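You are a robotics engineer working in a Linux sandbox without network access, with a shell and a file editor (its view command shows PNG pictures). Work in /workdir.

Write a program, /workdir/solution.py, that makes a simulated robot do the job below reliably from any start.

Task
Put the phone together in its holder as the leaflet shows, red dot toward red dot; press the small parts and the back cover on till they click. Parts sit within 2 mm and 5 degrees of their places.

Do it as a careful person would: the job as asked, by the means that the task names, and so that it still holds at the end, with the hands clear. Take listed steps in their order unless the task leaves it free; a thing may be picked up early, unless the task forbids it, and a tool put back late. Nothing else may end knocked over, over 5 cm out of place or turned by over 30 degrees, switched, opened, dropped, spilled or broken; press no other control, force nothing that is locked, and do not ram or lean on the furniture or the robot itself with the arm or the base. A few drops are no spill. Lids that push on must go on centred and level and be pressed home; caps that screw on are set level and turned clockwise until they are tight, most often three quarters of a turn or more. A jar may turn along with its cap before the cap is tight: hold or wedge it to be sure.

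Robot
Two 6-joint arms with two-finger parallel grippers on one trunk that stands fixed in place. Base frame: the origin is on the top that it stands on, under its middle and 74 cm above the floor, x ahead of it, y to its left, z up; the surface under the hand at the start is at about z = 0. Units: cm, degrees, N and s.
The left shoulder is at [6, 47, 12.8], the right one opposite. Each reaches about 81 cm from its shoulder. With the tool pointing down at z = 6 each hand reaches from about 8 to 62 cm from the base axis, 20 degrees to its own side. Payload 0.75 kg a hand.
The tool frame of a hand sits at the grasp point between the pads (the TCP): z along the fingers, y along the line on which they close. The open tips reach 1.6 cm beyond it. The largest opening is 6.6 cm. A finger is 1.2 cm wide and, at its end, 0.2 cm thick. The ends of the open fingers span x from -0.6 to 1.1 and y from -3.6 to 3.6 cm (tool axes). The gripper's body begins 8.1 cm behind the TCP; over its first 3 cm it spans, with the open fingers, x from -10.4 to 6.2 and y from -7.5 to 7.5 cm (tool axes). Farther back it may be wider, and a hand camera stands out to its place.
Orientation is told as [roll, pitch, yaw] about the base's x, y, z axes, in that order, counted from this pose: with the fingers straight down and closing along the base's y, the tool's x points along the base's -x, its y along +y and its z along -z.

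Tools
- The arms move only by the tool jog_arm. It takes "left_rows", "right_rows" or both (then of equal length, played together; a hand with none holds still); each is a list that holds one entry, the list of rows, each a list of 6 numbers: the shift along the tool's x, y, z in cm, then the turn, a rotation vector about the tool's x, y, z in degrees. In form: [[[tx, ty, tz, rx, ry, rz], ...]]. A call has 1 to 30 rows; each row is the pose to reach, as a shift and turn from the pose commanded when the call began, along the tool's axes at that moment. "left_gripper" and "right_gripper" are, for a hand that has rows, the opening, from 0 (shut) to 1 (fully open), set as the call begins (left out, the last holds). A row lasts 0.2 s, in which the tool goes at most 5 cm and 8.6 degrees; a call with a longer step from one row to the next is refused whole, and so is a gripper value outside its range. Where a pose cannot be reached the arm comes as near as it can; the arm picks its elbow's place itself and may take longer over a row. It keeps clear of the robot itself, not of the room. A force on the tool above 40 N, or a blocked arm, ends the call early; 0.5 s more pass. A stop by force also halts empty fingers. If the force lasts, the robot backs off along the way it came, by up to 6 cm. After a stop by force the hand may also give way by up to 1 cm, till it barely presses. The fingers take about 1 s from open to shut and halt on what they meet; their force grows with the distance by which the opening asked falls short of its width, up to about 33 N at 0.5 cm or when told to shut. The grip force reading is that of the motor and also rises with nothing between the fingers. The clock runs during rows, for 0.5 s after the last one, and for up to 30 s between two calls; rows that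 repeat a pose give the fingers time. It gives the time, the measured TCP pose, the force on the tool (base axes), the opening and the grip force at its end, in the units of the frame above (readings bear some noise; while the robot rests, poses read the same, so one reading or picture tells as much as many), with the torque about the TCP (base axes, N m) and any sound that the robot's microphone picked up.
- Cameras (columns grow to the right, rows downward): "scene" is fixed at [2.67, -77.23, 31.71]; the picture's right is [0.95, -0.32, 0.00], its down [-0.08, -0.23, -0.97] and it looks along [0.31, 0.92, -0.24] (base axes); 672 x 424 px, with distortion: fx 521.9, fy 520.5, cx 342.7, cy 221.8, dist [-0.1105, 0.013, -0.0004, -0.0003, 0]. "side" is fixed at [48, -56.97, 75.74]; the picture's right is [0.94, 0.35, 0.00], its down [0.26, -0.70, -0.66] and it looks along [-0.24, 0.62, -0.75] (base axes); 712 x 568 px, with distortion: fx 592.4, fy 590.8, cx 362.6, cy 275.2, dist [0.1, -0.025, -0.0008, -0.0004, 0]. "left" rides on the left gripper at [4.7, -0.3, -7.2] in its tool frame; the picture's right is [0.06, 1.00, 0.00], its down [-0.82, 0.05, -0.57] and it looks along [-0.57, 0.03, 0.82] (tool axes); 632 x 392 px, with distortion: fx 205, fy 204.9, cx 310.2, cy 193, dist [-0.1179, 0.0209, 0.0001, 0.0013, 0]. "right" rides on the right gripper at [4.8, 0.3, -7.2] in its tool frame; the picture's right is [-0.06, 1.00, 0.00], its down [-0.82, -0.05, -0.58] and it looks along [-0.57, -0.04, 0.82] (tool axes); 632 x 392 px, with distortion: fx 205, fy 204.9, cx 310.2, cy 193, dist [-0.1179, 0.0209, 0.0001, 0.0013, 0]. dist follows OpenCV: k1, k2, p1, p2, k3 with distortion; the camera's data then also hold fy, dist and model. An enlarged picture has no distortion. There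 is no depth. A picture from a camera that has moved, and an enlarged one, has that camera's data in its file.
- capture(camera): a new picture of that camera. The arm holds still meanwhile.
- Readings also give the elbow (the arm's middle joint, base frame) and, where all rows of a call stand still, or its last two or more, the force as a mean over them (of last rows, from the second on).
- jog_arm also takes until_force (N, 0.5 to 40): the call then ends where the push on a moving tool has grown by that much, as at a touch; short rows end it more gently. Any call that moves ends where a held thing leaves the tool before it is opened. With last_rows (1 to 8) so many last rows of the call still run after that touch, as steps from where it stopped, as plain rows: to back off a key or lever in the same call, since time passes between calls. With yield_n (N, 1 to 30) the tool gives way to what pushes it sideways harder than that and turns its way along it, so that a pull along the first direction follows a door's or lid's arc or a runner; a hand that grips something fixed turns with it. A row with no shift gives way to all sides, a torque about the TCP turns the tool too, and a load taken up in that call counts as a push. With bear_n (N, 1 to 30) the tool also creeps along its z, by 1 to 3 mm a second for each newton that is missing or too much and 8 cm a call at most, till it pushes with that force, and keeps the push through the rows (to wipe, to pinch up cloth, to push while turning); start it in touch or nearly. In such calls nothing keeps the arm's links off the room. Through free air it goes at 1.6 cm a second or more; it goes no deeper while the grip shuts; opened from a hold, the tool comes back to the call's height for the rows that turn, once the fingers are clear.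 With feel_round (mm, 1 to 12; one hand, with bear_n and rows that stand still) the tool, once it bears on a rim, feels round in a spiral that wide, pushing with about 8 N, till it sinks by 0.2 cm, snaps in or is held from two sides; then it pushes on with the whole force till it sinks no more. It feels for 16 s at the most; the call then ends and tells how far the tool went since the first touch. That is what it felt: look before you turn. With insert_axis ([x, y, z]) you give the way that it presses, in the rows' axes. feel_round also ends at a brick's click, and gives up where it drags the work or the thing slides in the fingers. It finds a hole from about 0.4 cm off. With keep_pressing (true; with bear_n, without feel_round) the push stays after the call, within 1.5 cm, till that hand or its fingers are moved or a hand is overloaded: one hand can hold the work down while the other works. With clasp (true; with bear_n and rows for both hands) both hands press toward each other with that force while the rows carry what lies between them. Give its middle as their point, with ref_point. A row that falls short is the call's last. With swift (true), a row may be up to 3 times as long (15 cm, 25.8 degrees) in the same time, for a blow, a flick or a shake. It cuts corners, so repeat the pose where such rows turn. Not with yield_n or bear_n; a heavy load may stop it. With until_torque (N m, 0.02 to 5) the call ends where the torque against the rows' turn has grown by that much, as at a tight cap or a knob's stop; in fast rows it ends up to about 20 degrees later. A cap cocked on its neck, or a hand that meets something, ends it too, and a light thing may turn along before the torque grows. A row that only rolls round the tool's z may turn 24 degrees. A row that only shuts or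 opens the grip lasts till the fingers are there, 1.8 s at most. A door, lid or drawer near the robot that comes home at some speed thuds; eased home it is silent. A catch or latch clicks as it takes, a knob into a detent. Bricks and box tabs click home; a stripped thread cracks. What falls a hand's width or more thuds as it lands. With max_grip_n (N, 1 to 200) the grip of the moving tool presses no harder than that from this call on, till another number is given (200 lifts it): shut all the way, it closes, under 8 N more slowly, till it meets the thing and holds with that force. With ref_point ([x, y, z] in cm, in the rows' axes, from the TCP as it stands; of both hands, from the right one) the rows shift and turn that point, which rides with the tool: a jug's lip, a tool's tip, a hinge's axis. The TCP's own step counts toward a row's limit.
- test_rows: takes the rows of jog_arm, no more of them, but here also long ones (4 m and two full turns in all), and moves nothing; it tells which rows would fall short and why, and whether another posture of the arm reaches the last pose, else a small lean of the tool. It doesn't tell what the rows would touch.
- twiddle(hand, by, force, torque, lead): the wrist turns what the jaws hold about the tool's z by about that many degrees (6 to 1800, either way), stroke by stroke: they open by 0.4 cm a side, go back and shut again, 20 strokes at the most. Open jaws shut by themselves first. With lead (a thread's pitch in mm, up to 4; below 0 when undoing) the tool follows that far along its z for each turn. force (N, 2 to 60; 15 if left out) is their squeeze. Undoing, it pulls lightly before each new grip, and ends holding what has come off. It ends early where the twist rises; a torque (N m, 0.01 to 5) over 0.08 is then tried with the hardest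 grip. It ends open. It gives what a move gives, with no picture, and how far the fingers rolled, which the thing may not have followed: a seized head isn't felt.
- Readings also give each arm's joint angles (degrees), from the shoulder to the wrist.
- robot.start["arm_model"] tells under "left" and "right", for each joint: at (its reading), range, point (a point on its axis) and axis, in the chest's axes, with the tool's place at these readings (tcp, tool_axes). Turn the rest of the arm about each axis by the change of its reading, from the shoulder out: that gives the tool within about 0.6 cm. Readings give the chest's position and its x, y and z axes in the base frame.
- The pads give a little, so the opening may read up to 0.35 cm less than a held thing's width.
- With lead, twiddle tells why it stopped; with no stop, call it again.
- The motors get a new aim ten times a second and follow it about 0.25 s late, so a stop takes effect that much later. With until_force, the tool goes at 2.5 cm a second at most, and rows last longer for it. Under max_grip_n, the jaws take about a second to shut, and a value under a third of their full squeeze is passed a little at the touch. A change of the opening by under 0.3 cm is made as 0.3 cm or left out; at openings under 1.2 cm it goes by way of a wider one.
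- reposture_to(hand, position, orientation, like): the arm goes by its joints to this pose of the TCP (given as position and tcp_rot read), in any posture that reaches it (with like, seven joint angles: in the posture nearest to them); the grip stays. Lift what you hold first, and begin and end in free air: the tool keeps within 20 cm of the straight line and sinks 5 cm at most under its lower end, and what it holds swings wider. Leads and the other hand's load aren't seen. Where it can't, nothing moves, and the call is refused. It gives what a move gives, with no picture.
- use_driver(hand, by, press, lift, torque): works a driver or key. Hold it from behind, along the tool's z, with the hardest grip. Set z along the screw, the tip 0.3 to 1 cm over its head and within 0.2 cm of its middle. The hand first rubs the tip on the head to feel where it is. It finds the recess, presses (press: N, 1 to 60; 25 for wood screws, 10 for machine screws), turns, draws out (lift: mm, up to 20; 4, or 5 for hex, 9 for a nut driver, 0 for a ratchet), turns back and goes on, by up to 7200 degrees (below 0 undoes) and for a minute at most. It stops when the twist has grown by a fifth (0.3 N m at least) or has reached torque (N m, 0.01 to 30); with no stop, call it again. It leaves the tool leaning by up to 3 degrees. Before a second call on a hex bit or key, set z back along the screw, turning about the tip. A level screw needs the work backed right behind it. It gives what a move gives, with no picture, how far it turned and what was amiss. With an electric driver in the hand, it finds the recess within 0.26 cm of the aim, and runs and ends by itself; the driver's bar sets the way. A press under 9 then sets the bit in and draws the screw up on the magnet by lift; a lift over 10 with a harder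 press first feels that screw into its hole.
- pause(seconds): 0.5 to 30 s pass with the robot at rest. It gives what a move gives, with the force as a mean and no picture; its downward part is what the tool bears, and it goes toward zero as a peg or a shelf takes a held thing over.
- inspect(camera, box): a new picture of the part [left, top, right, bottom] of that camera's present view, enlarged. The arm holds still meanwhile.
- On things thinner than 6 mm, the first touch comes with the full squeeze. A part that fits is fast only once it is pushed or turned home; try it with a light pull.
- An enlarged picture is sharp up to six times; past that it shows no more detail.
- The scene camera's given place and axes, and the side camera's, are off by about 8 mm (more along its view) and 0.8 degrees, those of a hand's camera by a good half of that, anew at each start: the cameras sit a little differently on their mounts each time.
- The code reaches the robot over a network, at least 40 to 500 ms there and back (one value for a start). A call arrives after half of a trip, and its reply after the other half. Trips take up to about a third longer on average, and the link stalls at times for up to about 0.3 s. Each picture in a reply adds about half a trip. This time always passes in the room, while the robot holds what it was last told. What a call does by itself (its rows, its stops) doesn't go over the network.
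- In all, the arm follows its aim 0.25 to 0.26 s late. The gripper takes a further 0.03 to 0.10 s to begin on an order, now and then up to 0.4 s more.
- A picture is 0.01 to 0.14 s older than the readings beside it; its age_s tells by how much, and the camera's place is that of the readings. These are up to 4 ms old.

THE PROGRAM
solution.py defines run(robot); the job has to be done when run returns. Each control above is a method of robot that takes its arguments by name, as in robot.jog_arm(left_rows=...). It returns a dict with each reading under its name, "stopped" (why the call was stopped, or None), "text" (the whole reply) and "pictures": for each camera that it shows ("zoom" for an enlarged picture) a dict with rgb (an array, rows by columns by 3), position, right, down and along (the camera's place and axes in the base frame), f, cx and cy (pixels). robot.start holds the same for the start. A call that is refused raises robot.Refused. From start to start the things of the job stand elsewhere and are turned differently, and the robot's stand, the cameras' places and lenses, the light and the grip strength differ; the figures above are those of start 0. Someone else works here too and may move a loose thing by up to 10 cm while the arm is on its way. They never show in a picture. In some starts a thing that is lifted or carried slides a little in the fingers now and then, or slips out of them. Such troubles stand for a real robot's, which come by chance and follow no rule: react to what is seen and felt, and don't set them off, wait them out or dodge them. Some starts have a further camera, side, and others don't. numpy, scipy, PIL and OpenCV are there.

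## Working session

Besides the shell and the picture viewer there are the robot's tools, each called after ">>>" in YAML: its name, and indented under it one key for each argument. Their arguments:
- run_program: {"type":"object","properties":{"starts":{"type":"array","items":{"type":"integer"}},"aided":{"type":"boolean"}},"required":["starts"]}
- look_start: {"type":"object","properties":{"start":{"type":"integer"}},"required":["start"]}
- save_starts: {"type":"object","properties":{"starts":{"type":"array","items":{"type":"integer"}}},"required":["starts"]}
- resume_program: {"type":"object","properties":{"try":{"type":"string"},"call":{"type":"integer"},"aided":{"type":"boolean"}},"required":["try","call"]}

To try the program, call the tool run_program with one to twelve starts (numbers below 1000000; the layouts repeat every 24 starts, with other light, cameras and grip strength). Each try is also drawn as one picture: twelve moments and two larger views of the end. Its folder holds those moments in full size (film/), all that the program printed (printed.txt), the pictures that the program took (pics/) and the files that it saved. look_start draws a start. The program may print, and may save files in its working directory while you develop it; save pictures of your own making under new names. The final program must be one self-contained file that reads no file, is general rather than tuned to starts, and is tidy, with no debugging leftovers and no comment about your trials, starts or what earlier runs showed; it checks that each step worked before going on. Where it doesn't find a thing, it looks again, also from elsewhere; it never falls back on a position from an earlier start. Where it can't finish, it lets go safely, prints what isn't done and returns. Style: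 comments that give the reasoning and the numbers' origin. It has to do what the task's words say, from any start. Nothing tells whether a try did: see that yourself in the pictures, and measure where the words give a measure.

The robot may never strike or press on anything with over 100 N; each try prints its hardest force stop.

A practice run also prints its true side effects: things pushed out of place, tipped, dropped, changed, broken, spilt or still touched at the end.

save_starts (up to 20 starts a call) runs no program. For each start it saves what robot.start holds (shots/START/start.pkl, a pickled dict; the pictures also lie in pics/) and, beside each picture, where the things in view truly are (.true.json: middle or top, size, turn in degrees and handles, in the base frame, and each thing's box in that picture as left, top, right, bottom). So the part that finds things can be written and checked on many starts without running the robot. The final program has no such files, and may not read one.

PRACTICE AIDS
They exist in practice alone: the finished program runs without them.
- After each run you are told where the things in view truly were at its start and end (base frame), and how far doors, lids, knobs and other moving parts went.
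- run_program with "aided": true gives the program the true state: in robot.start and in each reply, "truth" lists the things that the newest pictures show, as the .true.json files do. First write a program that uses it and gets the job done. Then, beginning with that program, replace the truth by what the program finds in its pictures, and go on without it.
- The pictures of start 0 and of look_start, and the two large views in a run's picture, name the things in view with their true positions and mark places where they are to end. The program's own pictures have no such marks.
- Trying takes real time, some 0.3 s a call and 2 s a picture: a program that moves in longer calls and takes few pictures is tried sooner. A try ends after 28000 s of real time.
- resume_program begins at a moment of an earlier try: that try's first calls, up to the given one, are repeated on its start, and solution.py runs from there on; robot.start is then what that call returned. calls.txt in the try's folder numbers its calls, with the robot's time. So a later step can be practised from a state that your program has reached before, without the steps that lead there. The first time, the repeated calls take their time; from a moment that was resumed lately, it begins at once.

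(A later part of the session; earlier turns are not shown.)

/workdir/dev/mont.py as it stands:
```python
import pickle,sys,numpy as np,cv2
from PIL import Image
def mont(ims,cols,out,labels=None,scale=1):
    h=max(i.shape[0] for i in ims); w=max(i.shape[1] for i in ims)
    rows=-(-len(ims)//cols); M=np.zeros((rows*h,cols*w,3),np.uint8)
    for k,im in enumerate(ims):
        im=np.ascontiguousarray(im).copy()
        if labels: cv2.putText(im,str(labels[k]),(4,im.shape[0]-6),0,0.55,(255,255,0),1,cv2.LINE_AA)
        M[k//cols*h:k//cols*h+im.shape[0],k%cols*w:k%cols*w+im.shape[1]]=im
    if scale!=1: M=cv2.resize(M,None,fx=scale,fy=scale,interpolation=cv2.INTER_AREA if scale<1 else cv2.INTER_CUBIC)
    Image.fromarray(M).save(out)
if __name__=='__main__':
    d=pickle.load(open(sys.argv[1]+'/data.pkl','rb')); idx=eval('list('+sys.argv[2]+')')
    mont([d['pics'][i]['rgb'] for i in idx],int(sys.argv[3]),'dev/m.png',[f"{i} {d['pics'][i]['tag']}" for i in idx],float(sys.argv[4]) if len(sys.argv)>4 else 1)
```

```bash
cd /workdir/dev; cat src/c_arm.py
```

```text
# ---------------------------------------------------------------- the arms

# The hand frame sits midway between the fingertips' ends, z up and y along the closing line. The
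# tips reach 1.6 cm beyond the TCP and span the tool's x from -0.6 to 1.1 cm.
TIPS = DOWN @ pose(x=-0.25, z=-1.6)
FULL_OPENING = 6.6
# From shoulder to wrist the straight arm measures 60.6 cm. Fine work keeps the elbow bent by 35
# degrees, plain moves by 25.
EASY_STRETCH, FULL_STRETCH = 57.8, 59.2
STIFFNESS = np.array([4.4, 4.4, 4.4, 1.5, 1.5, 1.5])  # N m a degree, measured by pressing on the table


def finger(side, opening, length):
    """The silhouette of a fingertip as the hand camera sees it, in the hand frame.

    It runs down the outer edge on the camera's side, round the 1.0 x 0.16 cm end and up the far
    inner edge. The slopes were measured in pictures at several openings.
    """
    corners = np.array([[-0.5 - 0.201 * length, 0.157 + 0.456 * length, length],
                        [-0.5, 0.157, 0], [-0.5, 0, 0], [0.5, 0, 0],
                        [0.5 + 0.346 * length, 0.096 * length, length]])
    return (corners + [0, opening / 2 - 0.009, 0]) * [1, side, 1]


def fingers(opening):
    edges = []
    for side in (1, -1):
        corners = finger(side, opening, 2.0)[::side]
        edges += [Edge(a, b, DARK, 0.08) for a, b in zip(corners, corners[1:])]
    return Shape(edges)


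class Chain:
    """An arm's six joints, from the model that the robot gives."""

    JOINTS = [0, 1, 3, 4, 5, 6]  # the third of the seven is fixed

    def __init__(self, model, chest):
        self.at = np.array(model["at"])[self.JOINTS]
        self.points = apply(chest, model["point"])[self.JOINTS]
        axes = np.array(model["axis"])[self.JOINTS] @ chest[:3, :3].T
        self.axes = axes / np.linalg.norm(axes, axis=1, keepdims=True)
        self.hand = chest @ frame_of(model["tcp"], model["tool_axes"]) @ TIPS
        self.shoulder, self.wrist = self.points[1], apply(inv(self.hand), self.points[4])

    def forward(self, joints):
        """The hand's pose, and how it shifts (cm) and turns (degrees) per degree of each joint."""
        T, axes, points = np.eye(4), [], []
        for axis, point, angle in zip(self.axes, self.points, joints - self.at):
            axes.append(T[:3, :3] @ axis)
            points.append(apply(T, point))
            T = T @ pose(*point) @ twist([0, 0, 0, *axis * angle]) @ pose(*-point)
        T = T @ self.hand
        return T, np.c_[np.radians(np.cross(axes, T[:3, 3] - points)), axes].T

    def solve(self, goal, joints):
        for _ in range(30):
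            T, slopes = self.forward(joints)
            miss = np.r_[goal[:3, 3] - T[:3, 3], untwist(goal @ inv(T))[3:]]
            step = np.linalg.lstsq(slopes, miss, rcond=1e-4)[0]
            joints = joints + step * min(1, 20 / (np.abs(step).max() + 1e-9))
            if np.abs(miss).max() < 1e-4:
                break
        return joints


class Link:
    """The robot's controls; it keeps the newest readings and all that the microphone heard."""

    def __init__(self, robot):
        self.robot, self.reading, self.clicks, self.calm = robot, robot.start, 0, True

    def call(self, control, **arguments):
        reply = getattr(self.robot, control)(**arguments)
        if "left_position" in reply:
            self.reading, self.calm = reply, control == "pause"
        self.clicks += any(sound in str(reply.get("heard")) for sound in ("snap", "click"))
        return reply

    def rest(self):
        """Waits for the wrist to stop swinging; a picture brings no readings of its own."""
        if not self.calm:
            self.call("pause", seconds=0.5)


class Arm:
    """An arm with its hand camera. Goals are true poses of the hand frame in the world.

    The readings come from the motors and are off by millimetres and degrees. Each look at known
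    things measures that error (shift and turn), which then holds near that pose.
    """

    def __init__(self, link, side):
        start = link.robot.start
        self.link, self.side, self.sign = link, side, 1 if side == "left" else -1
        model = start["arm_model"][side]
        self.chain = Chain(model, pose(*np.subtract(self.reading("position"), model["tcp"])))
        self.lens = start["pictures"][side]
        camera = frame_of(self.lens["position"], [self.lens[k] for k in ("right", "down", "along")])
        self.mount = inv(self.read) @ camera
        self.shift, self.turn, self.errors = np.zeros(3), np.eye(4), {}
        self.command, self.toggle, self.landed, self.bias = self.read, 0, False, np.zeros((2, 3))

    # ---- readings

    def reading(self, name):
        return self.link.reading[f"{self.side}_{name}"]

    @property
    def read(self):
        T = pose(*self.reading("position"))
        T[:3, :3] = Rotation.from_euler("xyz", self.reading("tcp_rot"), degrees=True).as_matrix()
        return T @ DOWN @ TIPS

    @property
    def pose(self):
        return self.to_true(self.read)

    @property
    def joints(self):
        """The joint angles, refined by the pose, which is given with more digits."""
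        joints, read = np.array(self.reading("joint angles"))[Chain.JOINTS], self.read
        T, slopes = self.chain.forward(joints)
        miss = np.r_[read[:3, 3] - T[:3, 3], untwist(read @ inv(T))[3:]]
        # The readings scatter by 0.03 degrees for a joint, 0.01 cm and 0.05 degrees for the pose.
        noise = np.diag(np.square([0.01] * 3 + [0.05] * 3)) / 0.03 ** 2
        return joints + slopes.T @ np.linalg.solve(slopes @ slopes.T + noise, miss)

    def to_true(self, read):
        return pose(*read[:3, 3] + self.shift) @ self.turn @ pose(*-read[:3, 3]) @ read

    def to_read(self, true):
        return pose(*true[:3, 3] - self.shift) @ inv(self.turn) @ pose(*-true[:3, 3]) @ true

    def correct(self, views, site):
        """Takes in that a site appears away from its home in these views: it is the hand that is off."""
        back, site.local = site.home @ inv(site.local), site.home
        read, true = self.read, back @ self.pose
        self.shift = true[:3, 3] - read[:3, 3]
        self.turn = frame_of([0, 0, 0], read[:3, :3] @ true[:3, :3].T)
        self.errors.setdefault(site.name, []).append((true, self.shift, self.turn))
        for view in views:
            view.pose = back @ view.pose

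    def recall(self, site, goal):
        """Takes up the error that was measured nearest to goal; a degree of lean counts as 2 mm."""
        def distance(sample):
            return np.linalg.norm(sample[0][:3, 3] - goal[:3, 3]) + 11 * np.linalg.norm(sample[0][:3, 2] - goal[:3, 2])

        if site.name in self.errors:
            _, self.shift, self.turn = min(self.errors[site.name][::-1], key=distance)

    # ---- pictures

    def picture(self, points=None):
        """A picture enlarged to hold these points of the world, or the whole one."""
        self.link.rest()
        height, width = self.lens["rgb"].shape[:2]
        box = [0, 0, width, height]
        if points is not None:
            local = apply(inv(self.pose @ self.mount), points)
            flat = local[:, :2] / np.maximum(local[:, 2:], 0.5 * np.hypot(*local[:, :2].T)[:, None])
            k1, k2 = self.lens["dist"][:2]
            r2 = (flat ** 2).sum(1, keepdims=True)
            pixels = flat * (1 + k1 * r2 + k2 * r2 ** 2) * self.lens["f"]
            pixels += [self.lens["cx"], self.lens["cy"]]
            # Below the fingertips, at two thirds of the height, the camera sees only the room.
            pixels = np.clip(pixels, 0, [width, 0.66 * height])
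            low, high = pixels.min(0), pixels.max(0)
            half = np.clip(max((high - low) / [width, height]), 1 / 6, 1) * np.array([width, height]) / 2
            middle = np.clip((low + high) / 2, half, [width, height] - half)
            box = [int(round(v)) for v in (*middle - half, *middle + half)]
        reply = self.link.call("inspect", camera=self.side, box=box)
        view = View(reply["pictures"]["zoom"], self.pose @ self.mount)
        for side in (1, -1):
            # From 1.2 cm above its tip, a finger and the gripper fill the picture out to its side.
            corners = np.vstack([finger(side, self.reading("opening"), 1.2)[:-1],
                                 finger(side, self.reading("opening"), 8.0)[-1]])
            corners = np.vstack([corners, corners[[-1, 0]] + [0, 40 * side, 0]])
            outline = view.project(apply(self.pose, corners)).round().astype(np.int32)
            cv2.fillPoly(view.masked, [outline], 1)
        view.masked = cv2.dilate(view.masked, np.ones((7, 7), np.uint8))
        return view

    def calibrate(self):
        """Finds the camera's true place on the hand from the fingertips in its pictures."""
        self.grip(FULL_OPENING)
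        tips = np.vstack([finger(side, FULL_OPENING, 1.0) for side in (1, -1)])
        seen = Thing("fingers", fingers(self.reading("opening")), None, np.eye(4))
        for close, reaches in ((False, (1.5, 1, 0.6, 0.3, 0.15)), (True, (0.2, 0.1, 0.05, 0.03, 0.03))):
            view = self.picture(apply(self.pose @ seen.local, tips) if close else None)
            view.masked[:], view.pose = 0, self.mount
            # The mount is off by up to 1 cm along the camera's view, 0.5 cm across and 0.5 degrees.
            share = fit([view], [seen], {seen: ([1, 1, 2, 0.5, 0.5, 0.5], self.mount)}, reaches)
        self.mount = inv(seen.local) @ self.mount
        return share > 0.8

    # ---- moves

    def play(self, commands, opening=None, **options):
        """Sends poses of the hand, as the readings count them, as rows."""
        back = inv(self.command @ inv(TIPS))
        options[f"{self.side}_rows"] = [[untwist(back @ T @ inv(TIPS)).tolist() for T in commands]]
        if opening is not None:
            options[f"{self.side}_gripper"] = float(np.clip(opening / FULL_OPENING, 0, 1))
        self.command = commands[-1]
        return self.link.call("jog_arm", **options)["stopped"]

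    def grip(self, opening, **options):
        return self.play([self.command] * 3, opening, **options)

    def aim(self, command):
        """Sends a pose outright. Unlike rows, which count from the last command, it cannot drift."""
        tcp = command @ inv(TIPS) @ DOWN
        self.command = command
        return self.link.call("reposture_to", hand=self.side, position=tcp[:3, 3].tolist(),
                              orientation=Rotation.from_matrix(tcp[:3, :3]).as_euler("xyz", True).tolist(),
                              like=self.reading("joint angles"))["stopped"]

    def wound(self, T):
        """The wrist's turn for a pose: its yaw, counted from the direction of the arm."""
        outward = T[:2, 3] - self.chain.shoulder[:2]
        return wrap(yaw_of(T) - np.degrees(np.arctan2(outward[1], outward[0])))

    def stretch(self, goal):
        return np.linalg.norm(apply(self.to_read(goal), self.chain.wrist) - self.chain.shoulder)

    def lean_for(self, goal, axis, stretch):
        """The least turn about an axis of the hand frame that brings goal within reach."""
        for angle in np.arange(0, 45, 0.5):
            for lean in (twist([0, 0, 0, *np.multiply(axis, sign * angle)]) for sign in (1, -1)):
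                if self.stretch(goal @ lean) < stretch:
                    return lean
        raise Trouble(f"the {self.side} arm cannot reach {goal[:3, 3].round()}")

    def glide(self, command, step, opening=None):
        """Takes the command along a straight line, step cm and 7 degrees a row at most."""
        start = self.command
        # The wrist cannot turn through 180 degrees, so the hand takes the way that avoids it.
        winding = self.wound(command) - self.wound(start)
        turn = winding + wrap(yaw_of(command) - yaw_of(start) - winding)
        run = command[:3, 3] - start[:3, 3]
        lean = untwist(inv(pose(yaw=turn) @ start) @ command)[3:]
        count = int(np.ceil(max(np.linalg.norm(run) / step, (abs(turn) + np.linalg.norm(lean)) / 7, 1)))
        rows = [pose(*start[:3, 3] + s * run, s * turn) @ pose(*-start[:3, 3]) @ start
                @ twist([0, 0, 0, *s * lean]) for s in np.arange(1, count + 1) / count]
        # A row's turn is a rotation vector from the call's start, so a call turns under 180 degrees.
        for first in range(0, count, 24):
            stopped = self.play(rows[first:first + 24] + rows[-1:] * 2 * (first + 24 >= count), opening)
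            if stopped:
                raise Trouble(f"the {self.side} arm was stopped: {stopped}")

    def lead(self, joints, change):
        """The command under which the joints, from where they are, go on by change (degrees).

        The command has to carry the arm's weight and then to overcome most of the friction; inside
        the friction a joint still creeps by about 4 % of its lead each second. The values were
        measured in free air. The shoulder's grow with the reach, which is its lift per degree.
        """
        lift = self.chain.forward(joints + change)[1][2, 1]
        sag = np.array([0, 1.3 * lift, -0.47, 0, -0.05, 0])
        rub = np.array([0.26, 0.2 - 0.4 * lift, 0.25, 0.05, 0.05, 0.15])
        return joints + change + sag + rub * np.tanh(change / 0.06)

    def travel(self, goal, step=3.0, opening=None):
        """A plain move, good to a few millimetres; the hand leans where it must to get there."""
        sideways = np.cross([0, 0, 1], goal[:3, 3] - self.chain.shoulder) @ goal[:3, :3]
        goal = goal @ self.lean_for(goal, sideways / np.linalg.norm(sideways), FULL_STRETCH)
        joints = self.joints
        guess = joints + np.eye(6)[5] * (self.wound(self.to_read(goal)) - self.wound(self.read))
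        change = self.chain.solve(self.to_read(goal), guess) - joints
        self.glide(self.chain.forward(self.lead(joints, change))[0], step, opening)

    def miss(self, goal):
        """The shift and turn that the fingertips lack to goal, in the base's axes."""
        target, read = self.to_read(goal), self.read
        return np.r_[target[:3, 3] - read[:3, 3], untwist(target @ inv(read))[3:]]

    def step(self, goal, gently):
        """A short move toward goal; gently, the big joints only creep and so stop at a touch.

        Every new command lands the loose wrist anew, with a scatter of about 0.6 mm at the tips,
        but one within 1.3 mm of the last is ignored. The shoulder has friction to spare, so its
        command takes turns being 1.1 mm high and low, which it does not follow.
        """
        joints = self.joints
        change = self.chain.solve(self.to_read(goal), joints) - joints
        slopes = self.chain.forward(joints)[1][[0, 1, 5, 2]]
        if gently:
            # The wrist makes up for the miss in x, y and yaw, and the shoulder for the height.
            miss = self.miss(goal)[[0, 1, 5, 2]]
            shoulder = np.linalg.solve(slopes[:, [1, 3, 4, 5]], miss)[0]
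            change[:3] = np.clip([change[0], shoulder, change[2] / 10], -0.03, [0.03, 0.07, 0.03])
            change[1] = max(change[1], 0.6 * shoulder)
            change[3:] = np.linalg.solve(slopes[:3, 3:], miss[:3])
            if self.landed:
                self.bias[self.toggle] += 0.35 * change[3:]
        else:
            self.bias = np.zeros((2, 3))
        self.toggle, self.landed = 1 - self.toggle, gently
        aim = self.lead(joints, change)
        aim[1] += 0.22 * (self.toggle - 0.5) / slopes[3, 1]
        aim[3:] += self.bias[self.toggle]
        return self.aim(self.chain.forward(aim)[0])

    def settle(self, goal, across, up, turn=1.0, lane=None):
        """Brings the fingertips to goal within across (level) and up (cm) and turn (yaw, degrees).

        It steps till the wrist happens to land well. With a lane (cm) it goes gently: within that
        of the line to goal it keeps the command and lets the shoulder creep on. Returns whether it
        got there; it gives up where something under the hand stops it.
        """
        left, best, idle, self.landed = np.inf, np.inf, 0, False
        for _ in range(120):
            miss = self.miss(goal)
            level, fall = np.hypot(*miss[:2]), abs(miss[2])
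            if abs(miss[5]) < turn and level < across and fall < up:
                return True
            idle = (idle + 1) * (miss[2] < -up and fall > best - 0.02)
            best = min(best, fall) if idle else fall
            if idle > 12:
                break
            if lane and abs(miss[5]) < turn and level < lane and up < fall < left - 0.012:
                self.link.call("pause", seconds=float(np.clip(40 * fall, 1.5, 3)))
                left, self.landed = fall, False
            else:
                self.step(goal, bool(lane))
                left = np.inf
        return False

    def push(self, forces):
        """Bears straight down with each force in turn (N) till something clicks, then lets off.

        A command that simply lay lower would push sideways half as hard, since the wrist is softer
        than the shoulder. So each joint gets the lead that its own share of the load calls for.
        """
        joints, clicks = self.joints, self.link.clicks
        share = -np.degrees(self.chain.forward(joints)[1][2]) / 100 / STIFFNESS
        for force in forces:
            stopped = self.play([self.chain.forward(self.lead(joints, force * share))[0]] * 2)
            if stopped or self.link.clicks > clicks:
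                break
        self.play([self.chain.forward(self.lead(joints, s * force * share))[0] for s in (0.6, 0.3, 0)])
        return self.link.clicks > clicks


class Trouble(Exception):
    """A step did not work out."""
```

```bash
cd /workdir/dev; cat src/d_models.py src/e_find.py
```

```text
# ---------------------------------------------------------------- the things

# All measures (cm) come from fitting these outlines to hand camera pictures from all sides. A
# part's x points to the red dot once it is in the phone, and its z = 0 is the face it rests on.
SIGNS = (1, -1)
PAD, PEDESTAL = 2.0, 1.4  # heights over the table: the holder's pad, the parts on their boards
FLOOR, WALL = 0.2, 0.78  # heights in the frame
PCB, FENCE = 0.065, 0.12  # a circuit board's thickness, and its sockets' height over it


def circle(x, y, diameter, z, contrast, step=0.1):
    return Outline(x, y, diameter, diameter, diameter / 2, z, contrast, step)


def block(length, width, height, *marks):
    """A small box with marks on its top. Its sides mirror what is round it, so they are left out."""
    return Shape([Outline(0, 0, length, width, 0, height, ANY, min(0.2, width / 12)), *marks],
                 [(0, 0, length, width, 0, height)])


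def socket(x, y, length, width, contrast):
    return [Outline(x, y, length + 0.16, width + 0.16, 0.12, (PCB, PCB + FENCE), contrast, 0.12, False),
            Outline(x, y, length, width, 0.05, (PCB + 0.11, PCB), -contrast, 0.12, False)]


def board(length, width):
    return Shape([Outline(0, 0, length, width, 0.85, (0.19, 0.4), BLUE, 0.4)])


STOPS = ([(i * 4.79, j * 3.53, 1.8, 0.615) for i in SIGNS for j in SIGNS]
         + [(i * 7.325, 0, 0.615, 3.6) for i in SIGNS])
HOLDER = Shape([Outline(0, 0, 15.32, 7.73, 0.1, (0.87, PAD), BLUE, 0.25, False),
                Outline(0, 0, 19.11, 10.33, 0.6, (0, 0.79), BLUE, 0.4, False),
                circle(8.626, 0, 1.28, 0.87, RED, 0.15),
                *[circle(i * 8.677, j * 4.285, 0.32, 1.0, DARK, 0.1) for i in SIGNS for j in SIGNS],
                *[Outline(x, y, a, b, 0, 2.337, ANY, 0.15, False) for x, y, a, b in STOPS],
                *[Outline(x, y, a - 0.4, b - 0.4, 0, 2.543, LIGHT, 0.15, False) for x, y, a, b in STOPS]],
               [(0, 0, 15.3, 7.7, 0.87, PAD), *[(x, y, a - 0.1, b - 0.1, PAD, 2.337) for x, y, a, b in STOPS]])

SHAPES = {
    "frame": Shape([Outline(0, 0, 14.03, 6.41, 0.95, (0.1, WALL), ANY, 0.2),
                    Outline(0, 0, 13.58, 5.955, 0.735, (WALL, FLOOR), LIGHT, 0.2),
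                    Outline(-1.105, 0, 5.0, 4.2, 0, 0.213, DARK, 0.2),
                    circle(4.606, 0, 1.29, 0.213, RED, 0.15),
                    *[Outline(x, 0, 0.2, 5.6, 0, (FLOOR, 0.54), DARK, 0.2, False) for x in (-4.512, 2.3)]],
                   [(0, 0, 13.4, 5.8, 0, FLOOR), *[(0, i * 3.09, 12.4, 0.22, 0, WALL) for i in SIGNS],
                    *[(i * 6.9, 0, 0.22, 4.8, 0, WALL) for i in SIGNS],
                    *[(x, 0, 0.16, 5.9, 0, 0.5) for x in (-4.512, 2.3)]]),
    "main board": Shape([Outline(0, 0, 4.29, 5.855, 0.7, (0.02, PCB), ANY, 0.15, False),
                         Outline(-0.945, -1.655, 1.3, 1.3, 0, 0.234, DARK),
                         Outline(0.354, -1.356, 0.9, 0.9, 0, 0.234, DARK),
                         Outline(-0.349, -1.597, 3.01, 2.0, 0, (PCB, 0.125), RED, 0.15),
                         Outline(-1.63, 0.296, 0.607, 1.01, 0, 0.135, WARM),
                         *socket(-0.987, 1.85, 1.673, 1.673, RED), *socket(0.914, 1.85, 1.372, 1.372, RED)],
                        [(0, 0, 4.29, 5.855, 0, PCB)]),
    "charging board": Shape([Outline(0, 0, 2.07, 5.866, 0.65, (0.02, PCB), ANY, 0.12, False),
                             Outline(0.545, 0.295, 0.607, 1.01, 0, 0.13, WARM),
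                             Outline(-0.66, 0, 0.696, 0.886, 0.1, 0.27, WARM, 0.1, False),
                             *socket(0.07, 1.603, 1.665, 1.07, WARM), *socket(0.07, -1.435, 1.665, 1.572, DARK)],
                            [(0, 0, 2.07, 5.866, 0, PCB)]),
    "large camera": block(1.61, 1.61, 0.313, circle(0, 0, 1.206, (0.313, 0.412), DARK)),
    "small camera": block(1.31, 1.31, 0.313, circle(0, 0, 0.981, (0.313, 0.412), DARK)),
    "shield": block(3.2, 2.2, 0.093, *[circle(0.46 * (i - 2.5), 0.6 * j, 0.13, 0.093, DARK, 0.12)
                                       for i in range(6) for j in (-1, 0, 1)]),
    "vibration motor": block(1.61, 1.01, 0.3, Outline(0, 0, 1.01, 0.606, 0.164, 0.3, -RED)),
    "loudspeaker": block(1.61, 1.51, 0.33, Outline(0, 0, 1.156, 1.057, 0.22, 0.33, LIGHT)),
    "battery": block(6.53, 5.874, 0.361, Outline(2.96, 0, 0.61, 5.874, 0, 0.361, WARM, 0.2),
                     Outline(1.654, 2.3, 1.5, 1.2, 0.42, 0.361, GREEN)),
    "connector strip": Shape([Outline(0, 0, 7.51, 1.01, 0, 0.025, WARM, 0.15),
                              *[Outline(i * 4.06, 0, 0.614, 1.01, 0, 0.038, ANY) for i in SIGNS]],
                             [(0, 0, 8.73, 1.01, -0.02, 0.025)]),
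    "back cover": Shape([Outline(0, 0, 14.0, 6.385, 0.935, 0.075, ANY, 0.2),
                         circle(3.606, 1.85, 1.607, 0.22, LIGHT), circle(3.606, 1.85, 1.13, 0.22, DARK),
                         circle(5.507, 1.85, 1.306, 0.22, LIGHT), circle(5.507, 1.85, 0.917, 0.22, DARK)],
                        [(0, 0, 14.0, 4.8, 0, 0.075), (0, 0, 12.4, 6.385, 0, 0.075),
                         (0, 0, 13.5, 5.9, 0, 0.075)]),
}

BOARDS = {"left": (21, 20), "right": (27, 20)}


@dataclass
class Step:
    """What there is to know about one part."""

    name: str
    board: str  # the board it lies on, and so the arm that fetches it
    slot: tuple  # its place on that board
    seat: str  # what it goes into
    place: tuple  # its place in that
    width: float  # across the fingers
    grip: tuple  # where the fingertips take it: x, y, z, yaw in its own frame
    ledge: float  # how high over its place the fingertips must stay when they let go
    drop: float  # how high over its place it is let go at the least
    presses: tuple = ()  # where it is pressed till it clicks: x, y, z in its own frame
    squeeze: float = 15  # N


# The leaflet's order.
SOCKET = 0.155
STEPS = [
    Step("frame", "left", (0.045, -5.2), "holder", (0, 0, PAD), 6.41, (0, 0, 0.48, 0), 0.55, 0.03),
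    Step("main board", "left", (-6.585, 4.8), "frame", (4.593, 0, 0.26), 5.855, (-0.3, 0, -0.08, 0), 0.57, 0),
    Step("charging board", "right", (-10.82, 4.6), "frame", (-5.7, 0, 0.26), 5.866, (0.3, 0, -0.08, 0), 0.57, 0),
    Step("large camera", "left", (1.03, 4.79), "main board", (-0.987, 1.85, SOCKET), 1.61, (0, 0, 0.1, 90),
         0, 0.16, ((0, 0, 0.41),)),
    Step("small camera", "left", (6.63, 4.79), "main board", (0.914, 1.85, SOCKET), 1.31, (0, 0, 0.1, 0),
         0, 0.16, ((0, 0, 0.41),)),
    Step("shield", "right", (5.2, 7.0), "main board", (-0.349, -1.597, 0.28), 3.2, (0, 0, -0.15, 90),
         0, 0.18, ((0, 0, 0.09),)),
    Step("vibration motor", "right", (-5.4, 7.0), "charging board", (0.07, 1.603, SOCKET), 1.01, (0, 0, 0.08, 0),
         0, 0.16, ((0, 0, 0.3),)),
    Step("loudspeaker", "right", (-5.4, 2.2), "charging board", (0.07, -1.435, SOCKET), 1.51, (0, 0, 0.1, 0),
         0, 0.16, ((0, 0, 0.33),)),
    Step("battery", "right", (8.607, -5.615), "frame", (-1.106, 0, 0.26), 5.874, (0, 0, 0.17, 0), 0.57, 0),
    Step("connector strip", "right", (5.2, 2.2), "frame", (-1.093, 0.295, 0.66), 1.01, (0, 0, -0.42, 0),
         0.03, 0.16, ((0, 0, 0.025),)),
    Step("back cover", "right", (-5.2, -5.62), "frame", (0, 0, WALL + 0.06), 6.39, (0, 0, -0.22, 0),
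         0.02, 0.16, ((0, 0, 0.075),)),
]


def likeliest_place(view, length, width, z, side):
    """Where a blue rectangle of this size lies at height z, as (score, level pose), or roughly so.

    The picture is laid flat on a grid; the score is the share of a band inside the rectangle's
    edge that is blue and of a band outside it that is not. side keeps to one half of the table.
    """
    cell = 0.5
    xs, ys = np.arange(-5, 65, cell), np.arange(-60, 60, cell)
    grid = np.stack([*np.meshgrid(xs, ys, indexing="ij"), np.full((len(xs), len(ys)), z)], -1)
    pixels = view.project(grid)
    colour = view.colours(pixels)
    blue = (colour[..., 2] - colour[..., 0]) > 0.15 * colour.sum(-1) + 2
    flat = (np.where(blue, 1, -1) * view.free(pixels)).astype(np.float32)
    u, v = np.meshgrid(*[np.arange(-40, 41) * cell] * 2, indexing="ij")
    best = (-1, None)
    for yaw in range(-180, 0, 4):
        c, s = np.cos(np.radians(yaw)), np.sin(np.radians(yaw))
        out = np.maximum(np.abs(c * u + s * v) - length / 2, np.abs(c * v - s * u) - width / 2)
        bands = np.float32((out > -2) & (out < 0)) - np.float32((out > 0) & (out < 1.5))
        score = cv2.filter2D(flat, -1, bands, borderType=cv2.BORDER_CONSTANT) / np.abs(bands).sum()
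        score[:, side * ys < 0] = -1
        i, j = np.unravel_index(score.argmax(), score.shape)
        if score[i, j] > best[0]:
            best = score[i, j], pose(xs[i], ys[j], 0, yaw)
    return best
```

```bash
cd /workdir/dev; cat src/f_job.py; cat hooks.py mk3.py r1.py
```

```text
# ---------------------------------------------------------------- the job

TRANSIT = 6.0  # height of the fingertips on the way: well over the holder with all on it
OWN = np.eye(4)
# How far a thing may be from where it is expected (cm and degrees, in its own frame).
LYING = [0.04, 0.04, 0.001, 0.01, 0.01, 0.7]
HELD = [0.1, 0.04, 0.03, 0.5, 1.5, 1.0]
LET_GO = [0.1, 0.1, 0.06, 2, 2, 3]
HOME = [0.04, 0.04, 0.02, 0.3, 0.3, 1.5]


class Job:
    def __init__(self, robot):
        self.link = Link(robot)
        self.arms = {side: Arm(self.link, side) for side in BOARDS}
        self.holder = Thing("holder", HOLDER)
        self.things = {"holder": self.holder}
        for side, size in BOARDS.items():
            self.things[side] = Thing(side, board(*size))
        for step in STEPS:
            self.things[step.name] = Thing(step.name, SHAPES[step.name], self.things[step.board],
                                           pose(*step.slot, PEDESTAL), LYING)

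    def on(self, site):
        return [thing for thing in self.things.values() if thing.site is site]

    # ---- looking

    def survey(self, arm, site):
        """Finds a board or the holder from high above."""
        holder = site is self.holder
        size, height, side = ((15.3, 7.7), PAD, 0) if holder else (BOARDS[site.name], 0.4, arm.sign)
        for x, y in ((24, 3), (16, 0), (32, 6)) if holder else ((24, 24), (15, 24), (32, 30), (22, 38)):
            arm.travel(pose(x, y * arm.sign, 26 if holder else 30))
            view, old = arm.picture(), site.home
            rough = likeliest_place(view, *size, height, side)[1]
            found = []
            for flip in range(0, 360, 90 if abs(size[0] - size[1]) < 2 else 180):
                site.put(None, rough @ pose(yaw=flip))
                loose = {site: ([1.5, 1.5, 1.5, 4, 4, 4], inv(site.pose) @ view.pose)}
                fit([view], [site], loose, (2, 1.4, 0.8, 0.5))
                share = fit([view], self.on(site), loose, (0.7, 0.5, 0.3))
                # The holder's ends differ by the red dot alone.
                dot = view.colours(view.project(apply(site.local, [[[8.7, 0, 0.87]]])))[0, 0] @ RED
                found.append((dot if holder else share, share, site.local))
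            _, share, seen = max(found, key=lambda candidate: candidate[0])
            site.put(None, old)
            if share > 0.5:
                if old is None or not holder:
                    # What tilts the site in the picture is the hand's own error.
                    hand = pose(*arm.pose[:3, 3])
                    upright = twist([0, 0, 0, *np.degrees(np.cross(seen[:3, 2], [0, 0, 1]))])
                    level = hand @ upright @ inv(hand) @ seen
                    site.home = pose(*level[:2, 3], 0, yaw_of(level))
                site.local = seen
                arm.correct([view], site)
                return
        raise Trouble(f"the {site.name} {'was' if holder else 'board was'} not found")

    def locate(self, arm, site):
        """Measures the hand's pose from the whole picture, after a long move."""
        view, found = arm.picture().without(self.on(arm)), []
        loose = {site: ([1, 1, 0.5, 1.5, 1.5, 1.5], inv(site.home) @ arm.pose)}
        for x, y in ((0, 0), (1, 0), (-1, 0), (0, 1), (0, -1)):
            site.local = pose(x, y) @ site.home
            found.append((fit([view], self.on(site), loose, (1, 0.7, 0.5, 0.35, 0.2, 0.1)), site.local))
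            if found[-1][0] > 0.75:
                break
        share, seen = max(found, key=lambda candidate: candidate[0])
        site.local = seen if share > 0.45 else site.home
        arm.correct([view], site)
        return share > 0.45

    def look(self, arm, site, at, doubt=0.3):
        """Measures the hand's pose finely from a thing and what is round it; these may have moved too."""
        view = arm.picture(at.corners(max(1.2, 3.5 - at.shape.half.max())))
        for part in self.on(arm):
            self.measure([view], part, HELD, (0.12, 0.07, 0.04, 0.03))
        view, things = view.without(self.on(arm)), self.on(site)
        loose = {site: (doubt * np.array([1, 1, 0.7, 1.5, 1.5, 2]), inv(site.home) @ arm.pose)}
        fit([view], things, loose, doubt * np.array([1.5, 1, 0.6]))
        loose.update({thing: (thing.play, OWN) for thing in things if thing.play})
        if fit([view], things, loose, (0.1, 0.06, 0.04, 0.03)) < 0.3:
            site.local = site.home
            raise Trouble(f"the {arm.side} hand lost sight of the {site.name}")
        arm.correct([view], site)
        return view

    def measure(self, views, thing, play, reaches=(0.3, 0.2, 0.1, 0.06, 0.03, 0.03)):
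        """Measures a thing's pose in views whose own poses are known; returns how well it fits."""
        others = [other for other in self.on(thing.site) if other is not thing]
        return fit(views, [thing], {thing: (play, OWN)}, reaches, others)

    # ---- moving

    def rise(self, arm):
        if arm.pose[2, 3] < TRANSIT - 1:
            arm.travel(pose(z=TRANSIT - arm.pose[2, 3]) @ arm.pose, 1.5)

    def park(self, arm):
        self.rise(arm)
        arm.travel(pose(28, 42 * arm.sign, 22), 4)

    def approach(self, arm, site, goal, opening=None):
        """Brings the hand over goal at the height for transit."""
        for other in self.arms.values():
            if other is not arm and other.pose[1, 3] * other.sign < 38:
                self.park(other)
        self.rise(arm)
        over = pose(z=TRANSIT - goal[2, 3]) @ goal
        arm.recall(site, over)
        arm.travel(over, opening=opening)
        arm.aim(arm.command)

    def hand_on(self, arm, step, spot, yaw, beside):
        """The hand's pose in a part's frame, leaning as far as the reach to its seat calls for.

        The lowest corner of leaning fingers is what touches, so that comes to the spot, or beside
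        it by this much toward the low side.
        """
        seat = self.things[step.seat].pose @ pose(*step.place)
        arm.recall(self.holder, seat)
        upright = min((pose(*spot, yaw + flip) for flip in (0, 180)), key=lambda T: abs(arm.wound(seat @ T)))
        lean = arm.lean_for(pose(z=1) @ seat @ upright, [0, 1, 0], EASY_STRETCH)
        low = -np.sign(lean[2, 0]) * min(1, tilt_of(lean) / 5)
        hand = upright @ pose(low * beside) @ lean @ pose(-0.5 * low)
        return pose(z=spot[2] - apply(hand, [[0.5, 0, 0], [-0.5, 0, 0]])[:, 2].min()) @ hand

    def grip_for(self, arm, step):
        return self.hand_on(arm, step, step.grip[:3], step.grip[3], 0.15)

    def rehearse(self, arm, step):
        """Measures the arm's error at the place of a part that will hide the holder."""
        goal = pose(z=0.8) @ self.things[step.seat].pose @ pose(*step.place) @ self.grip_for(arm, step)
        self.approach(arm, self.holder, goal, FULL_OPENING)
        if not self.locate(arm, self.holder):
            raise Trouble("holder lost")
        arm.travel(goal, 1.0)
        self.look(arm, self.holder, self.holder)

    def pick(self, arm, step):
        part = self.things[step.name]
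        site, grip = part.site, self.grip_for(arm, step)
        opening = min(FULL_OPENING, step.width + 1.0)
        self.approach(arm, site, part.pose @ grip, opening)
        if not self.locate(arm, site):
            raise Trouble("board lost")
        arm.travel(pose(z=1.8) @ part.pose @ grip, 1.5)
        if self.measure([self.look(arm, site, part)], part, [0.3, 0.3, 0.001, 0.01, 0.01, 3]) < 0.5:
            raise Trouble("part lost")
        part.home = part.local
        top = part.shape.top - step.grip[2]
        arm.settle(pose(z=top + 0.5) @ part.pose @ grip, 0.1, 0.15)
        self.look(arm, site, part, 0.12)
        if opening - step.width < 0.5:
            arm.settle(pose(z=top + 0.15) @ part.pose @ grip, 0.04, 0.06, lane=0.1)
            self.look(arm, site, part, 0.08)
            arm.settle(part.pose @ grip, 0.1, 0.04, lane=0.06)
        else:
            arm.settle(pose(z=0.1) @ part.pose @ grip, 0.1, 0.08, lane=0.15)
        self.look(arm, site, part, 0.08)
        arm.settle(part.pose @ grip, 0.06, 0.035, lane=0.1)
        arm.grip(0, max_grip_n=step.squeeze)
        part.play = [0.15, 0.15, 0.01, 0.5, 0.5, 2]
        self.look(arm, site, part, 0.08)
        part.put(arm, inv(arm.pose) @ part.pose)
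        arm.travel(pose(z=2.5) @ arm.pose, 0.7)
        return self.measure([arm.picture(part.corners(0.5))], part, HELD)

    def place(self, arm, step):
        part, seat, holder = self.things[step.name], self.things[step.seat], self.holder

        def hand_for(height):
            return seat.pose @ pose(*step.place) @ pose(z=height) @ inv(part.local)

        half = part.shape.half.max()
        self.approach(arm, holder, hand_for(0))
        tips = rectangle(inv(part.local), 0.5, step.width / 2)
        release = max(step.drop, step.ledge - tips[:, 2].min())
        if half > 5:
            arm.recall(holder, hand_for(release))
        else:
            if not self.locate(arm, holder):
                raise Trouble("holder lost")
            arm.travel(hand_for(release + 1.5), 1.5)
            self.look(arm, holder, part)
        turn = min(0.7, np.degrees(0.02 / half))
        arm.travel(hand_for(release + 0.9), 1.0)
        arm.settle(hand_for(release + 0.5), 0.1, 0.15)
        self.look(arm, holder, part, 0.12)
        arm.settle(hand_for(release + 0.12), 0.06, 0.06, lane=0.1)
        self.look(arm, holder, part, 0.06)
        for _ in range(2):
            arm.settle(hand_for(release), 0.025, 0.04, turn, lane=0.03)
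            self.look(arm, holder, part, 0.05)
        arm.settle(hand_for(release), 0.03, 0.06, turn, lane=0.03)
        arm.grip(min(FULL_OPENING, step.width + 0.45))
        part.put(seat, pose(z=0.08 * bool(step.presses)) @ pose(*step.place), LET_GO)
        self.look(arm, holder, part, 0.08)
        start = arm.pose
        if step.width > 6:
            arm.settle(pose(z=part.shape.top - step.grip[2] + 0.15) @ start, 0.1, 0.08, lane=0.07)
        arm.travel(pose(z=2.0) @ start, 0.7)
        arm.grip(FULL_OPENING)
        share = self.measure([self.look(arm, holder, part)], part, LET_GO)
        if not step.presses:
            part.put(seat, pose(*step.place), LYING)
        return share

    def press(self, arm, step, spot):
        part, holder = self.things[step.name], self.holder
        hand = self.hand_on(arm, step, spot, step.grip[3], 0)
        if np.linalg.norm((arm.pose - part.pose @ hand)[:2, 3]) > 2:
            self.approach(arm, holder, part.pose @ hand, FULL_OPENING)
            self.locate(arm, holder)
        arm.travel(pose(z=1.2) @ part.pose @ hand, 1.0)
        self.look(arm, holder, part)
        goal = part.pose @ hand
        arm.grip(0, max_grip_n=15)
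        arm.settle(pose(z=0.5) @ goal, 0.1, 0.15)
        arm.settle(pose(z=0.1) @ goal, 0.07, 0.08, lane=0.1)
        clicked = arm.push(np.arange(4, 34, 3))
        arm.travel(pose(z=2.0) @ goal, 0.7)
        arm.grip(FULL_OPENING)
        if clicked and spot == step.presses[-1]:
            part.home = pose(*step.place)
        self.measure([self.look(arm, holder, part)], part, LET_GO)
        if clicked and spot == step.presses[-1]:
            part.play = HOME
        return clicked

    def prepare(self):
        for arm in self.arms.values():
            arm.aim(pose(28, 42 * arm.sign, 22))
            if not arm.calibrate():
                raise Trouble(f"the {arm.side} camera does not see its fingers")
        for side, arm in self.arms.items():
            self.survey(arm, self.things[side])
            self.survey(arm, self.holder)
            self.park(arm)


# ======== development hooks
import pickle, base64, os, sys, traceback, zlib, time
np.set_printoptions(precision=2, suppress=True, linewidth=200)
class Dev:
    lastc = '-'; calls = 0; pics = 0; log = None; job = None; seen = []; views = []
def note(*a):
    if Dev.log is None: Dev.log = open('log.txt', 'w')
    print(f'[{Dev.calls} {Dev.job.link.reading["time_s"]:.0f}s]' if Dev.job else '', *a, file=Dev.log, flush=True)
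_call = Link.call
def call(self, control, **k):
    try: r = _call(self, control, **k)
    except self.robot.Refused as e: Dev.calls += 1; note('   REFUSED', control, e); raise
    Dev.calls += 1; Dev.lastc = control
    extra = [l for l in r['text'].split('\n') if not l.startswith(('left', 'right', 'chest', 'time_s', 'stops so far'))]
    if control != 'inspect' and (extra or r.get('stopped')): note('   REPLY', control, r.get('stopped'), extra)
    return r
Link.call = call
def state(job): return {n: (None if t.base is None else t.base.name if isinstance(t.base, Thing) else '@' + t.base.side, t.home, t.local, t.play) for n, t in job.things.items()}
def record(view, things, others, tag, arm=None):
    """Saves the picture and all poses; overlays are drawn offline."""
    os.makedirs('ov', exist_ok=True)
    pickle.dump(dict(jpg=cv2.imencode('.jpg', view.rgb.astype('u1'), [1, 96, cv2.IMWRITE_JPEG_SAMPLING_FACTOR, cv2.IMWRITE_JPEG_SAMPLING_FACTOR_444])[1], mask=cv2.imencode('.png', view.masked)[1], f=view.f, centre=view.centre, pose=view.pose,
                     T=state(Dev.job), arms={s: a.pose for s, a in Dev.job.arms.items()}, things=[t.name for t in things], others=[t.name for t in others], tag=tag, calls=Dev.calls), open(f'ov/{Dev.pics:04d}.pkl', 'wb'))
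    Dev.pics += 1; return Dev.pics - 1
_fit = fit
def fit(views, things, loose, reaches, others=()):
    share = _fit(views, things, loose, reaches, others); Dev.last = (views, things, others, share); return share
def wrapm(cls, name, after):
    f = getattr(cls, name)
    def g(self, *a, **k):
        c = Dev.calls; r = f(self, *a, **k); after(self, r, Dev.calls - c, *a, **k); return r
    setattr(cls, name, g)
def off(t): return untwist(inv(t.home) @ t.local)
def after_look(job, r, n, arm, site, at, *a, **k):
    near = [t for t in job.on(site) if t.play and (t is at or t.name in ('frame', 'main board', 'charging board') and site is job.holder)]
    note('  look', arm.side, site.name, record(r, job.on(site), [], 'look'), 'share %.2f' % Dev.last[3], 'shift', arm.shift, 'turn', untwist(arm.turn)[3:], 'z %.2f' % arm.pose[2, 3], *['| %s %.2f %s' % (t.name[:4], t.share, (off(t) * [100, 100, 100, 10, 10, 10]).round().astype(int)[[0, 1, 5]]) for t in near])
def after_locate(job, r, n, arm, site, *a, **k):
    note('  locate', arm.side, site.name, r, record(Dev.last[0][0], job.on(site), [], 'locate') if site.local is not None else '', 'share %.2f' % Dev.last[3], 'shift', arm.shift, 'turn', untwist(arm.turn)[3:])
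def after_measure(job, r, n, views, thing, *a, **k):
    v, b, o, s = Dev.last
    note('  measure', thing.name, 'in', getattr(thing.base, 'name', 'hand'), record(v[-1], b, o, 'measure'), 'share %.2f' % s, 'off', off(thing), 'local', untwist(inv(thing.local))[:3] if isinstance(thing.base, Arm) else thing.local[:3, 3])
def after_settle(arm, r, n, goal, *a, **k):
    note('  settle', r, n, 'calls', np.array(a), k, 'z %.2f' % goal[2, 3], 'miss', arm.pose[:3, 3] - goal[:3, 3], untwist(inv(goal) @ arm.pose)[3:].round(1), 'F', arm.reading('contact_force')); note('        trace', ' '.join(Dev.seen)); Dev.seen.clear()
def after_grip(arm, r, n, *a, **k): note('  grip', a, k, arm.reading('opening'), arm.reading('gripper_force'))
def after_calibrate(arm, r, n): note('  calibrate', arm.side, r, 'share %.2f' % Dev.last[3], untwist(Dev.last[1][0].local))
wrapm(Job, 'look', after_look); wrapm(Job, 'locate', after_locate); wrapm(Job, 'survey', after_locate); wrapm(Job, 'measure', after_measure); wrapm(Arm, 'calibrate', after_calibrate)
_play = Arm.play
def play(self, commands, *a, **k):
    r = _play(self, commands, *a, **k)
    if sys._getframe(1).f_code.co_name == 'push': Dev.seen.append('(%d %d %d|%.0f)' % (*(self.pose[:3, 3] - Dev.push0) * 100, self.reading('contact_force')[2]))
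    return r
Arm.play = play
_push = Arm.push
def push(self, *a, **k):
    Dev.push0 = self.pose[:3, 3]; r = _push(self, *a, **k); note('     push', r, 'from', Dev.push0, *Dev.seen); Dev.seen.clear(); return r
Arm.push = push
_miss = Arm.miss
def miss(self, goal):
    m = _miss(self, goal)
    if sys._getframe(1).f_code.co_name == 'settle': Dev.seen.append('%s(%d %d %d)' % (Dev.lastc[0], *(-m[:3] * 100)))
    return m
Arm.miss = miss
wrapm(Arm, 'settle', after_settle); wrapm(Arm, 'grip', after_grip)
def checkpoint(job, tag):
    A = {s: {k: getattr(a, k) for k in ('mount', 'shift', 'turn', 'errors', 'command')} for s, a in job.arms.items()}
    st = Dev.start
    start = {k: v for k, v in st.items() if k not in ('pictures', 'truth')}; start['pictures'] = {s: {k: (v if k != 'rgb' else np.zeros(v.shape[:2] + (0,))) for k, v in st['pictures'][s].items()} for s in job.arms}
    pickle.dump(dict(A=A, T=state(job), start=start, calls=Dev.calls, done=getattr(job, 'done', None)), open(f'cp_{Dev.calls}.pkl', 'wb')); note('== checkpoint', Dev.calls, tag, 'cpu %.0f' % time.process_time())
def begin(robot):
    if RESUME is None:
        Dev.start = robot.start; Dev.job = Job(robot); return Dev.job
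    c = pickle.loads(zlib.decompress(base64.b64decode(RESUME)))
    class R:
        start = start0 = c['start']; Refused = robot.Refused
        def __getattr__(s, k): return getattr(robot, k)
    Dev.start = c['start']; job = Dev.job = Job(R()); Dev.calls = c['calls']
    job.link.reading = robot.start if 'left_position' in robot.start else None
    if job.link.reading is None: job.link.call('pause', seconds=0.5)
    for s, a in job.arms.items(): a.__dict__.update(c['A'][s])
    if c.get('done') is not None: job.done = c['done']
    for n, (b, h, l, p) in c['T'].items(): job.things[n].put(None if b is None else job.arms[b[1:]] if b[0] == '@' else job.things[b], h, p); job.things[n].local = l
    return job
import sys,glob,base64,zlib
# usage: mk3.py main.py [checkpoint]
s=''.join(open(f).read() for f in sorted(glob.glob('/workdir/dev/src/*.py')))
if len(sys.argv)>1:
    s+=open('/workdir/dev/hooks.py').read()
    s+='RESUME = %r\n'%(base64.b64encode(zlib.compress(open(sys.argv[2],'rb').read())).decode() if len(sys.argv)>2 else None)
    s+=open('/workdir/dev/'+sys.argv[1]).read()
compile(s,'s','exec'); open('/workdir/solution.py','w').write(s)
def run(robot):
    job=begin(robot)
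    if RESUME is None: job.prepare()
    todo=[s for s in STEPS[:LAST] if getattr(job.things[s.name].site,'name','')!='holder']
    try:
      for step in todo:
        a=job.arms[step.board]
        if job.things[step.name].base is not a:
            checkpoint(job,'pick '+step.name)
            if step.width>6: job.rehearse(a,step)
            note('picked',job.pick(a,step))
        checkpoint(job,'place '+step.name); note('placed',job.place(a,step))
        for spot in step.presses: checkpoint(job,'press '+step.name); note('pressed',job.press(a,step,spot))
    finally: checkpoint(job,'end')
LAST=11
```

```bash
cd /workdir; ls; ls runs | tail -40; ls dev/*.png | head -50; cat dev/lg.sh; cat dev/r2.py; cat dev/lib.py dev/ov.py
```

```text
dev
pics
runs
shots
solution.py
start0
049_start0
050_start0
051_start0
052_start0
053_start0
054_start0
055_start0
056_start0
057_start0
058_start0
059_start0
060_start0
061_start0
062_start0
063_start0
064_start0
065_start0
066_start0
067_start0
068_start0
069_start0
070_start0
071_start0
072_start0
073_start0
074_start0
075_start0
076_start0
077_start0
078_start0
079_start0
080_start0
081_start0
082_start0
082_start1
082_start2
082_start3
082_start4
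082_start5
083_start0
dev/leaf.png
dev/m.png
dev/m1.png
dev/mont_left0.png
dev/mont_left1.png
dev/mont_right0.png
dev/mont_right1.png
dev/mont_scene0.png
dev/mont_scene1.png
dev/mont_side0.png
dev/mont_side1.png
#!/bin/bash
# lg.sh run pattern
grep -E "${2:-settle|checkpoint|REPLY|picked|placed|pressed|push}" /workdir/runs/$1*/log.txt -h | sed -e 's/ F \[.*//' -e 's/calls.*z /z /' -e "s/\['heard', 'pictures'\]//"
def run(robot):
    job=begin(robot); h=job.holder; F=job.things['frame'].pose; part=job.things['connector strip']; step=STEPS[9]
    b,a=job.arms['right'],job.arms['left']
    b.aim(b.read)
    note('placed',job.place(b,step)); checkpoint(job,'laid')
    job.approach(a,h,part.pose@pose(4.06,0,3,0),FULL_OPENING)
    def shots(tag):
        note('shot',tag,record(a.picture(part.corners(0.6)),job.on(h),[],tag),a.pose[:3,3],a.reading('contact_force'))
    for x,lean,yaw,opening in ((4.06,0,0,0),(0,0,0,0)):
        hand=min((pose(x,0,0.038,yaw+f) for f in (0,180)),key=lambda T:abs(a.wound(part.pose@T)))@twist([0,0,0,0,lean,0])
        P=F@pose(*part.local[:2,3],0.73,yaw_of(part.local))
        a.travel(pose(z=3)@P@hand,2); a.aim(a.command); job.locate(a,h); a.travel(pose(z=1.2)@P@hand,1); job.look(a,h,part)
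        goal=P@hand; a.grip(opening,max_grip_n=15); a.settle(pose(z=0.5)@goal,0.1,0.15); job.look(a,h,part,0.1); a.settle(pose(z=0.1)@goal,0.04,0.06,lane=0.05)
        shots('free'); joints=a.joints; share=-np.degrees(a.chain.forward(joints)[1][2])/100/STIFFNESS
        for f in (0.5,1,2,3,4,5.5,7,10,14,18,24,30,34):
            st=a.play([a.chain.forward(a.lead(joints,f*share))[0]]*4)
            note('  f',f,untwist(inv(F)@a.pose@pose(yaw=-yaw_of(hand))).round(3),a.reading('contact_force'),st)
            if f in (1,3,7,24): shots('f%.1f'%f)
            if st or job.link.clicks: break
        a.play([a.chain.forward(a.lead(joints,s*f*share))[0] for s in (0.6,0.3,0)])
        a.travel(pose(z=2)@goal,0.7); a.grip(FULL_OPENING); job.measure([job.look(a,h,part)],part,LET_GO)
        if job.link.clicks: break
import glob,pickle,json,os
exec(''.join(open(f).read() for f in sorted(glob.glob('/workdir/dev/src/*.py'))))
np.set_printoptions(legacy="1.25",precision=3,suppress=True,linewidth=200)
from PIL import Image
def R(n): return glob.glob(f'/workdir/runs/{n:03d}*' if isinstance(n,int) else '/workdir/runs/%03d*'%int(n) if '_' not in n else '/workdir/runs/%03d_start%s'%(int(n.split('_')[0]),n.split('_')[1]))[0]
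def cp(n,c): return pickle.load(open(f'{R(n)}/cp_{c}.pkl','rb'))
def pic(f):
    j=json.load(open(f[:-4]+'.json')); j['rgb']=np.array(Image.open(f)); return j
def zooms(n): return sorted(glob.glob(R(n)+'/pics/*zoom.png'),key=lambda f:int(os.path.basename(f).split('_')[0]))
class Fixed:
    def __init__(s,T): s.pose=T
def shapes(): return dict(SHAPES,holder=HOLDER,**{s:board(*z) for s,z in BOARDS.items()})
def load(run,i,SH=None):
    d=pickle.load(open(f'{R(run)}/ov/{i:04d}.pkl','rb')); SH=SH or shapes()
    v=View(dict(rgb=cv2.imdecode(d['jpg'],1),f=d['f'],cx=d['centre'][0],cy=d['centre'][1]),d['pose']); v.masked=cv2.imdecode(d['mask'],0)
    T={n:Thing(n,SH[n]) for n in d['T']}
    for n,(b,h,l,p) in d['T'].items(): T[n].put(None if b is None else Fixed(d['arms'][b[1:]]) if b[0]=='@' else T[b],h,p); T[n].local=l
    return v,T,d
def overlay(v,things,others=(),tag='',r=12):
    im=np.clip(v.rgb,0,255).astype('u1').copy()
    p,o,off,st,pull,pixel=v.match(things,others,.03)
    for q,f in zip(v.project(p),(abs(off)<2.5*np.hypot(pixel/3,.01))&(st>GRAIN)): cv2.circle(im,(int(q[0]*16),int(q[1]*16)),r,(0,255,0) if f else (255,0,255),-1,cv2.LINE_AA,4)
    cv2.putText(im,tag,(4,im.shape[0]-6),0,.5,(255,255,0),1,cv2.LINE_AA); return im
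import sys
from lib import *
from mont import mont
ims=[]
for i in eval('list(['+sys.argv[2]+'])'):
    v,T,d=load(sys.argv[1],abs(i)); ims.append(overlay(v,[T[n] for n in d['things']],[T[n] for n in d['others']],f"{i} c{d['calls']} {d['tag']}") if i>=0 else v.rgb.astype('u1'))
mont(ims,int(sys.argv[3]) if len(sys.argv)>3 else 2,'/workdir/dev/m.png',None,float(sys.argv[4]) if len(sys.argv)>4 else 1)
```

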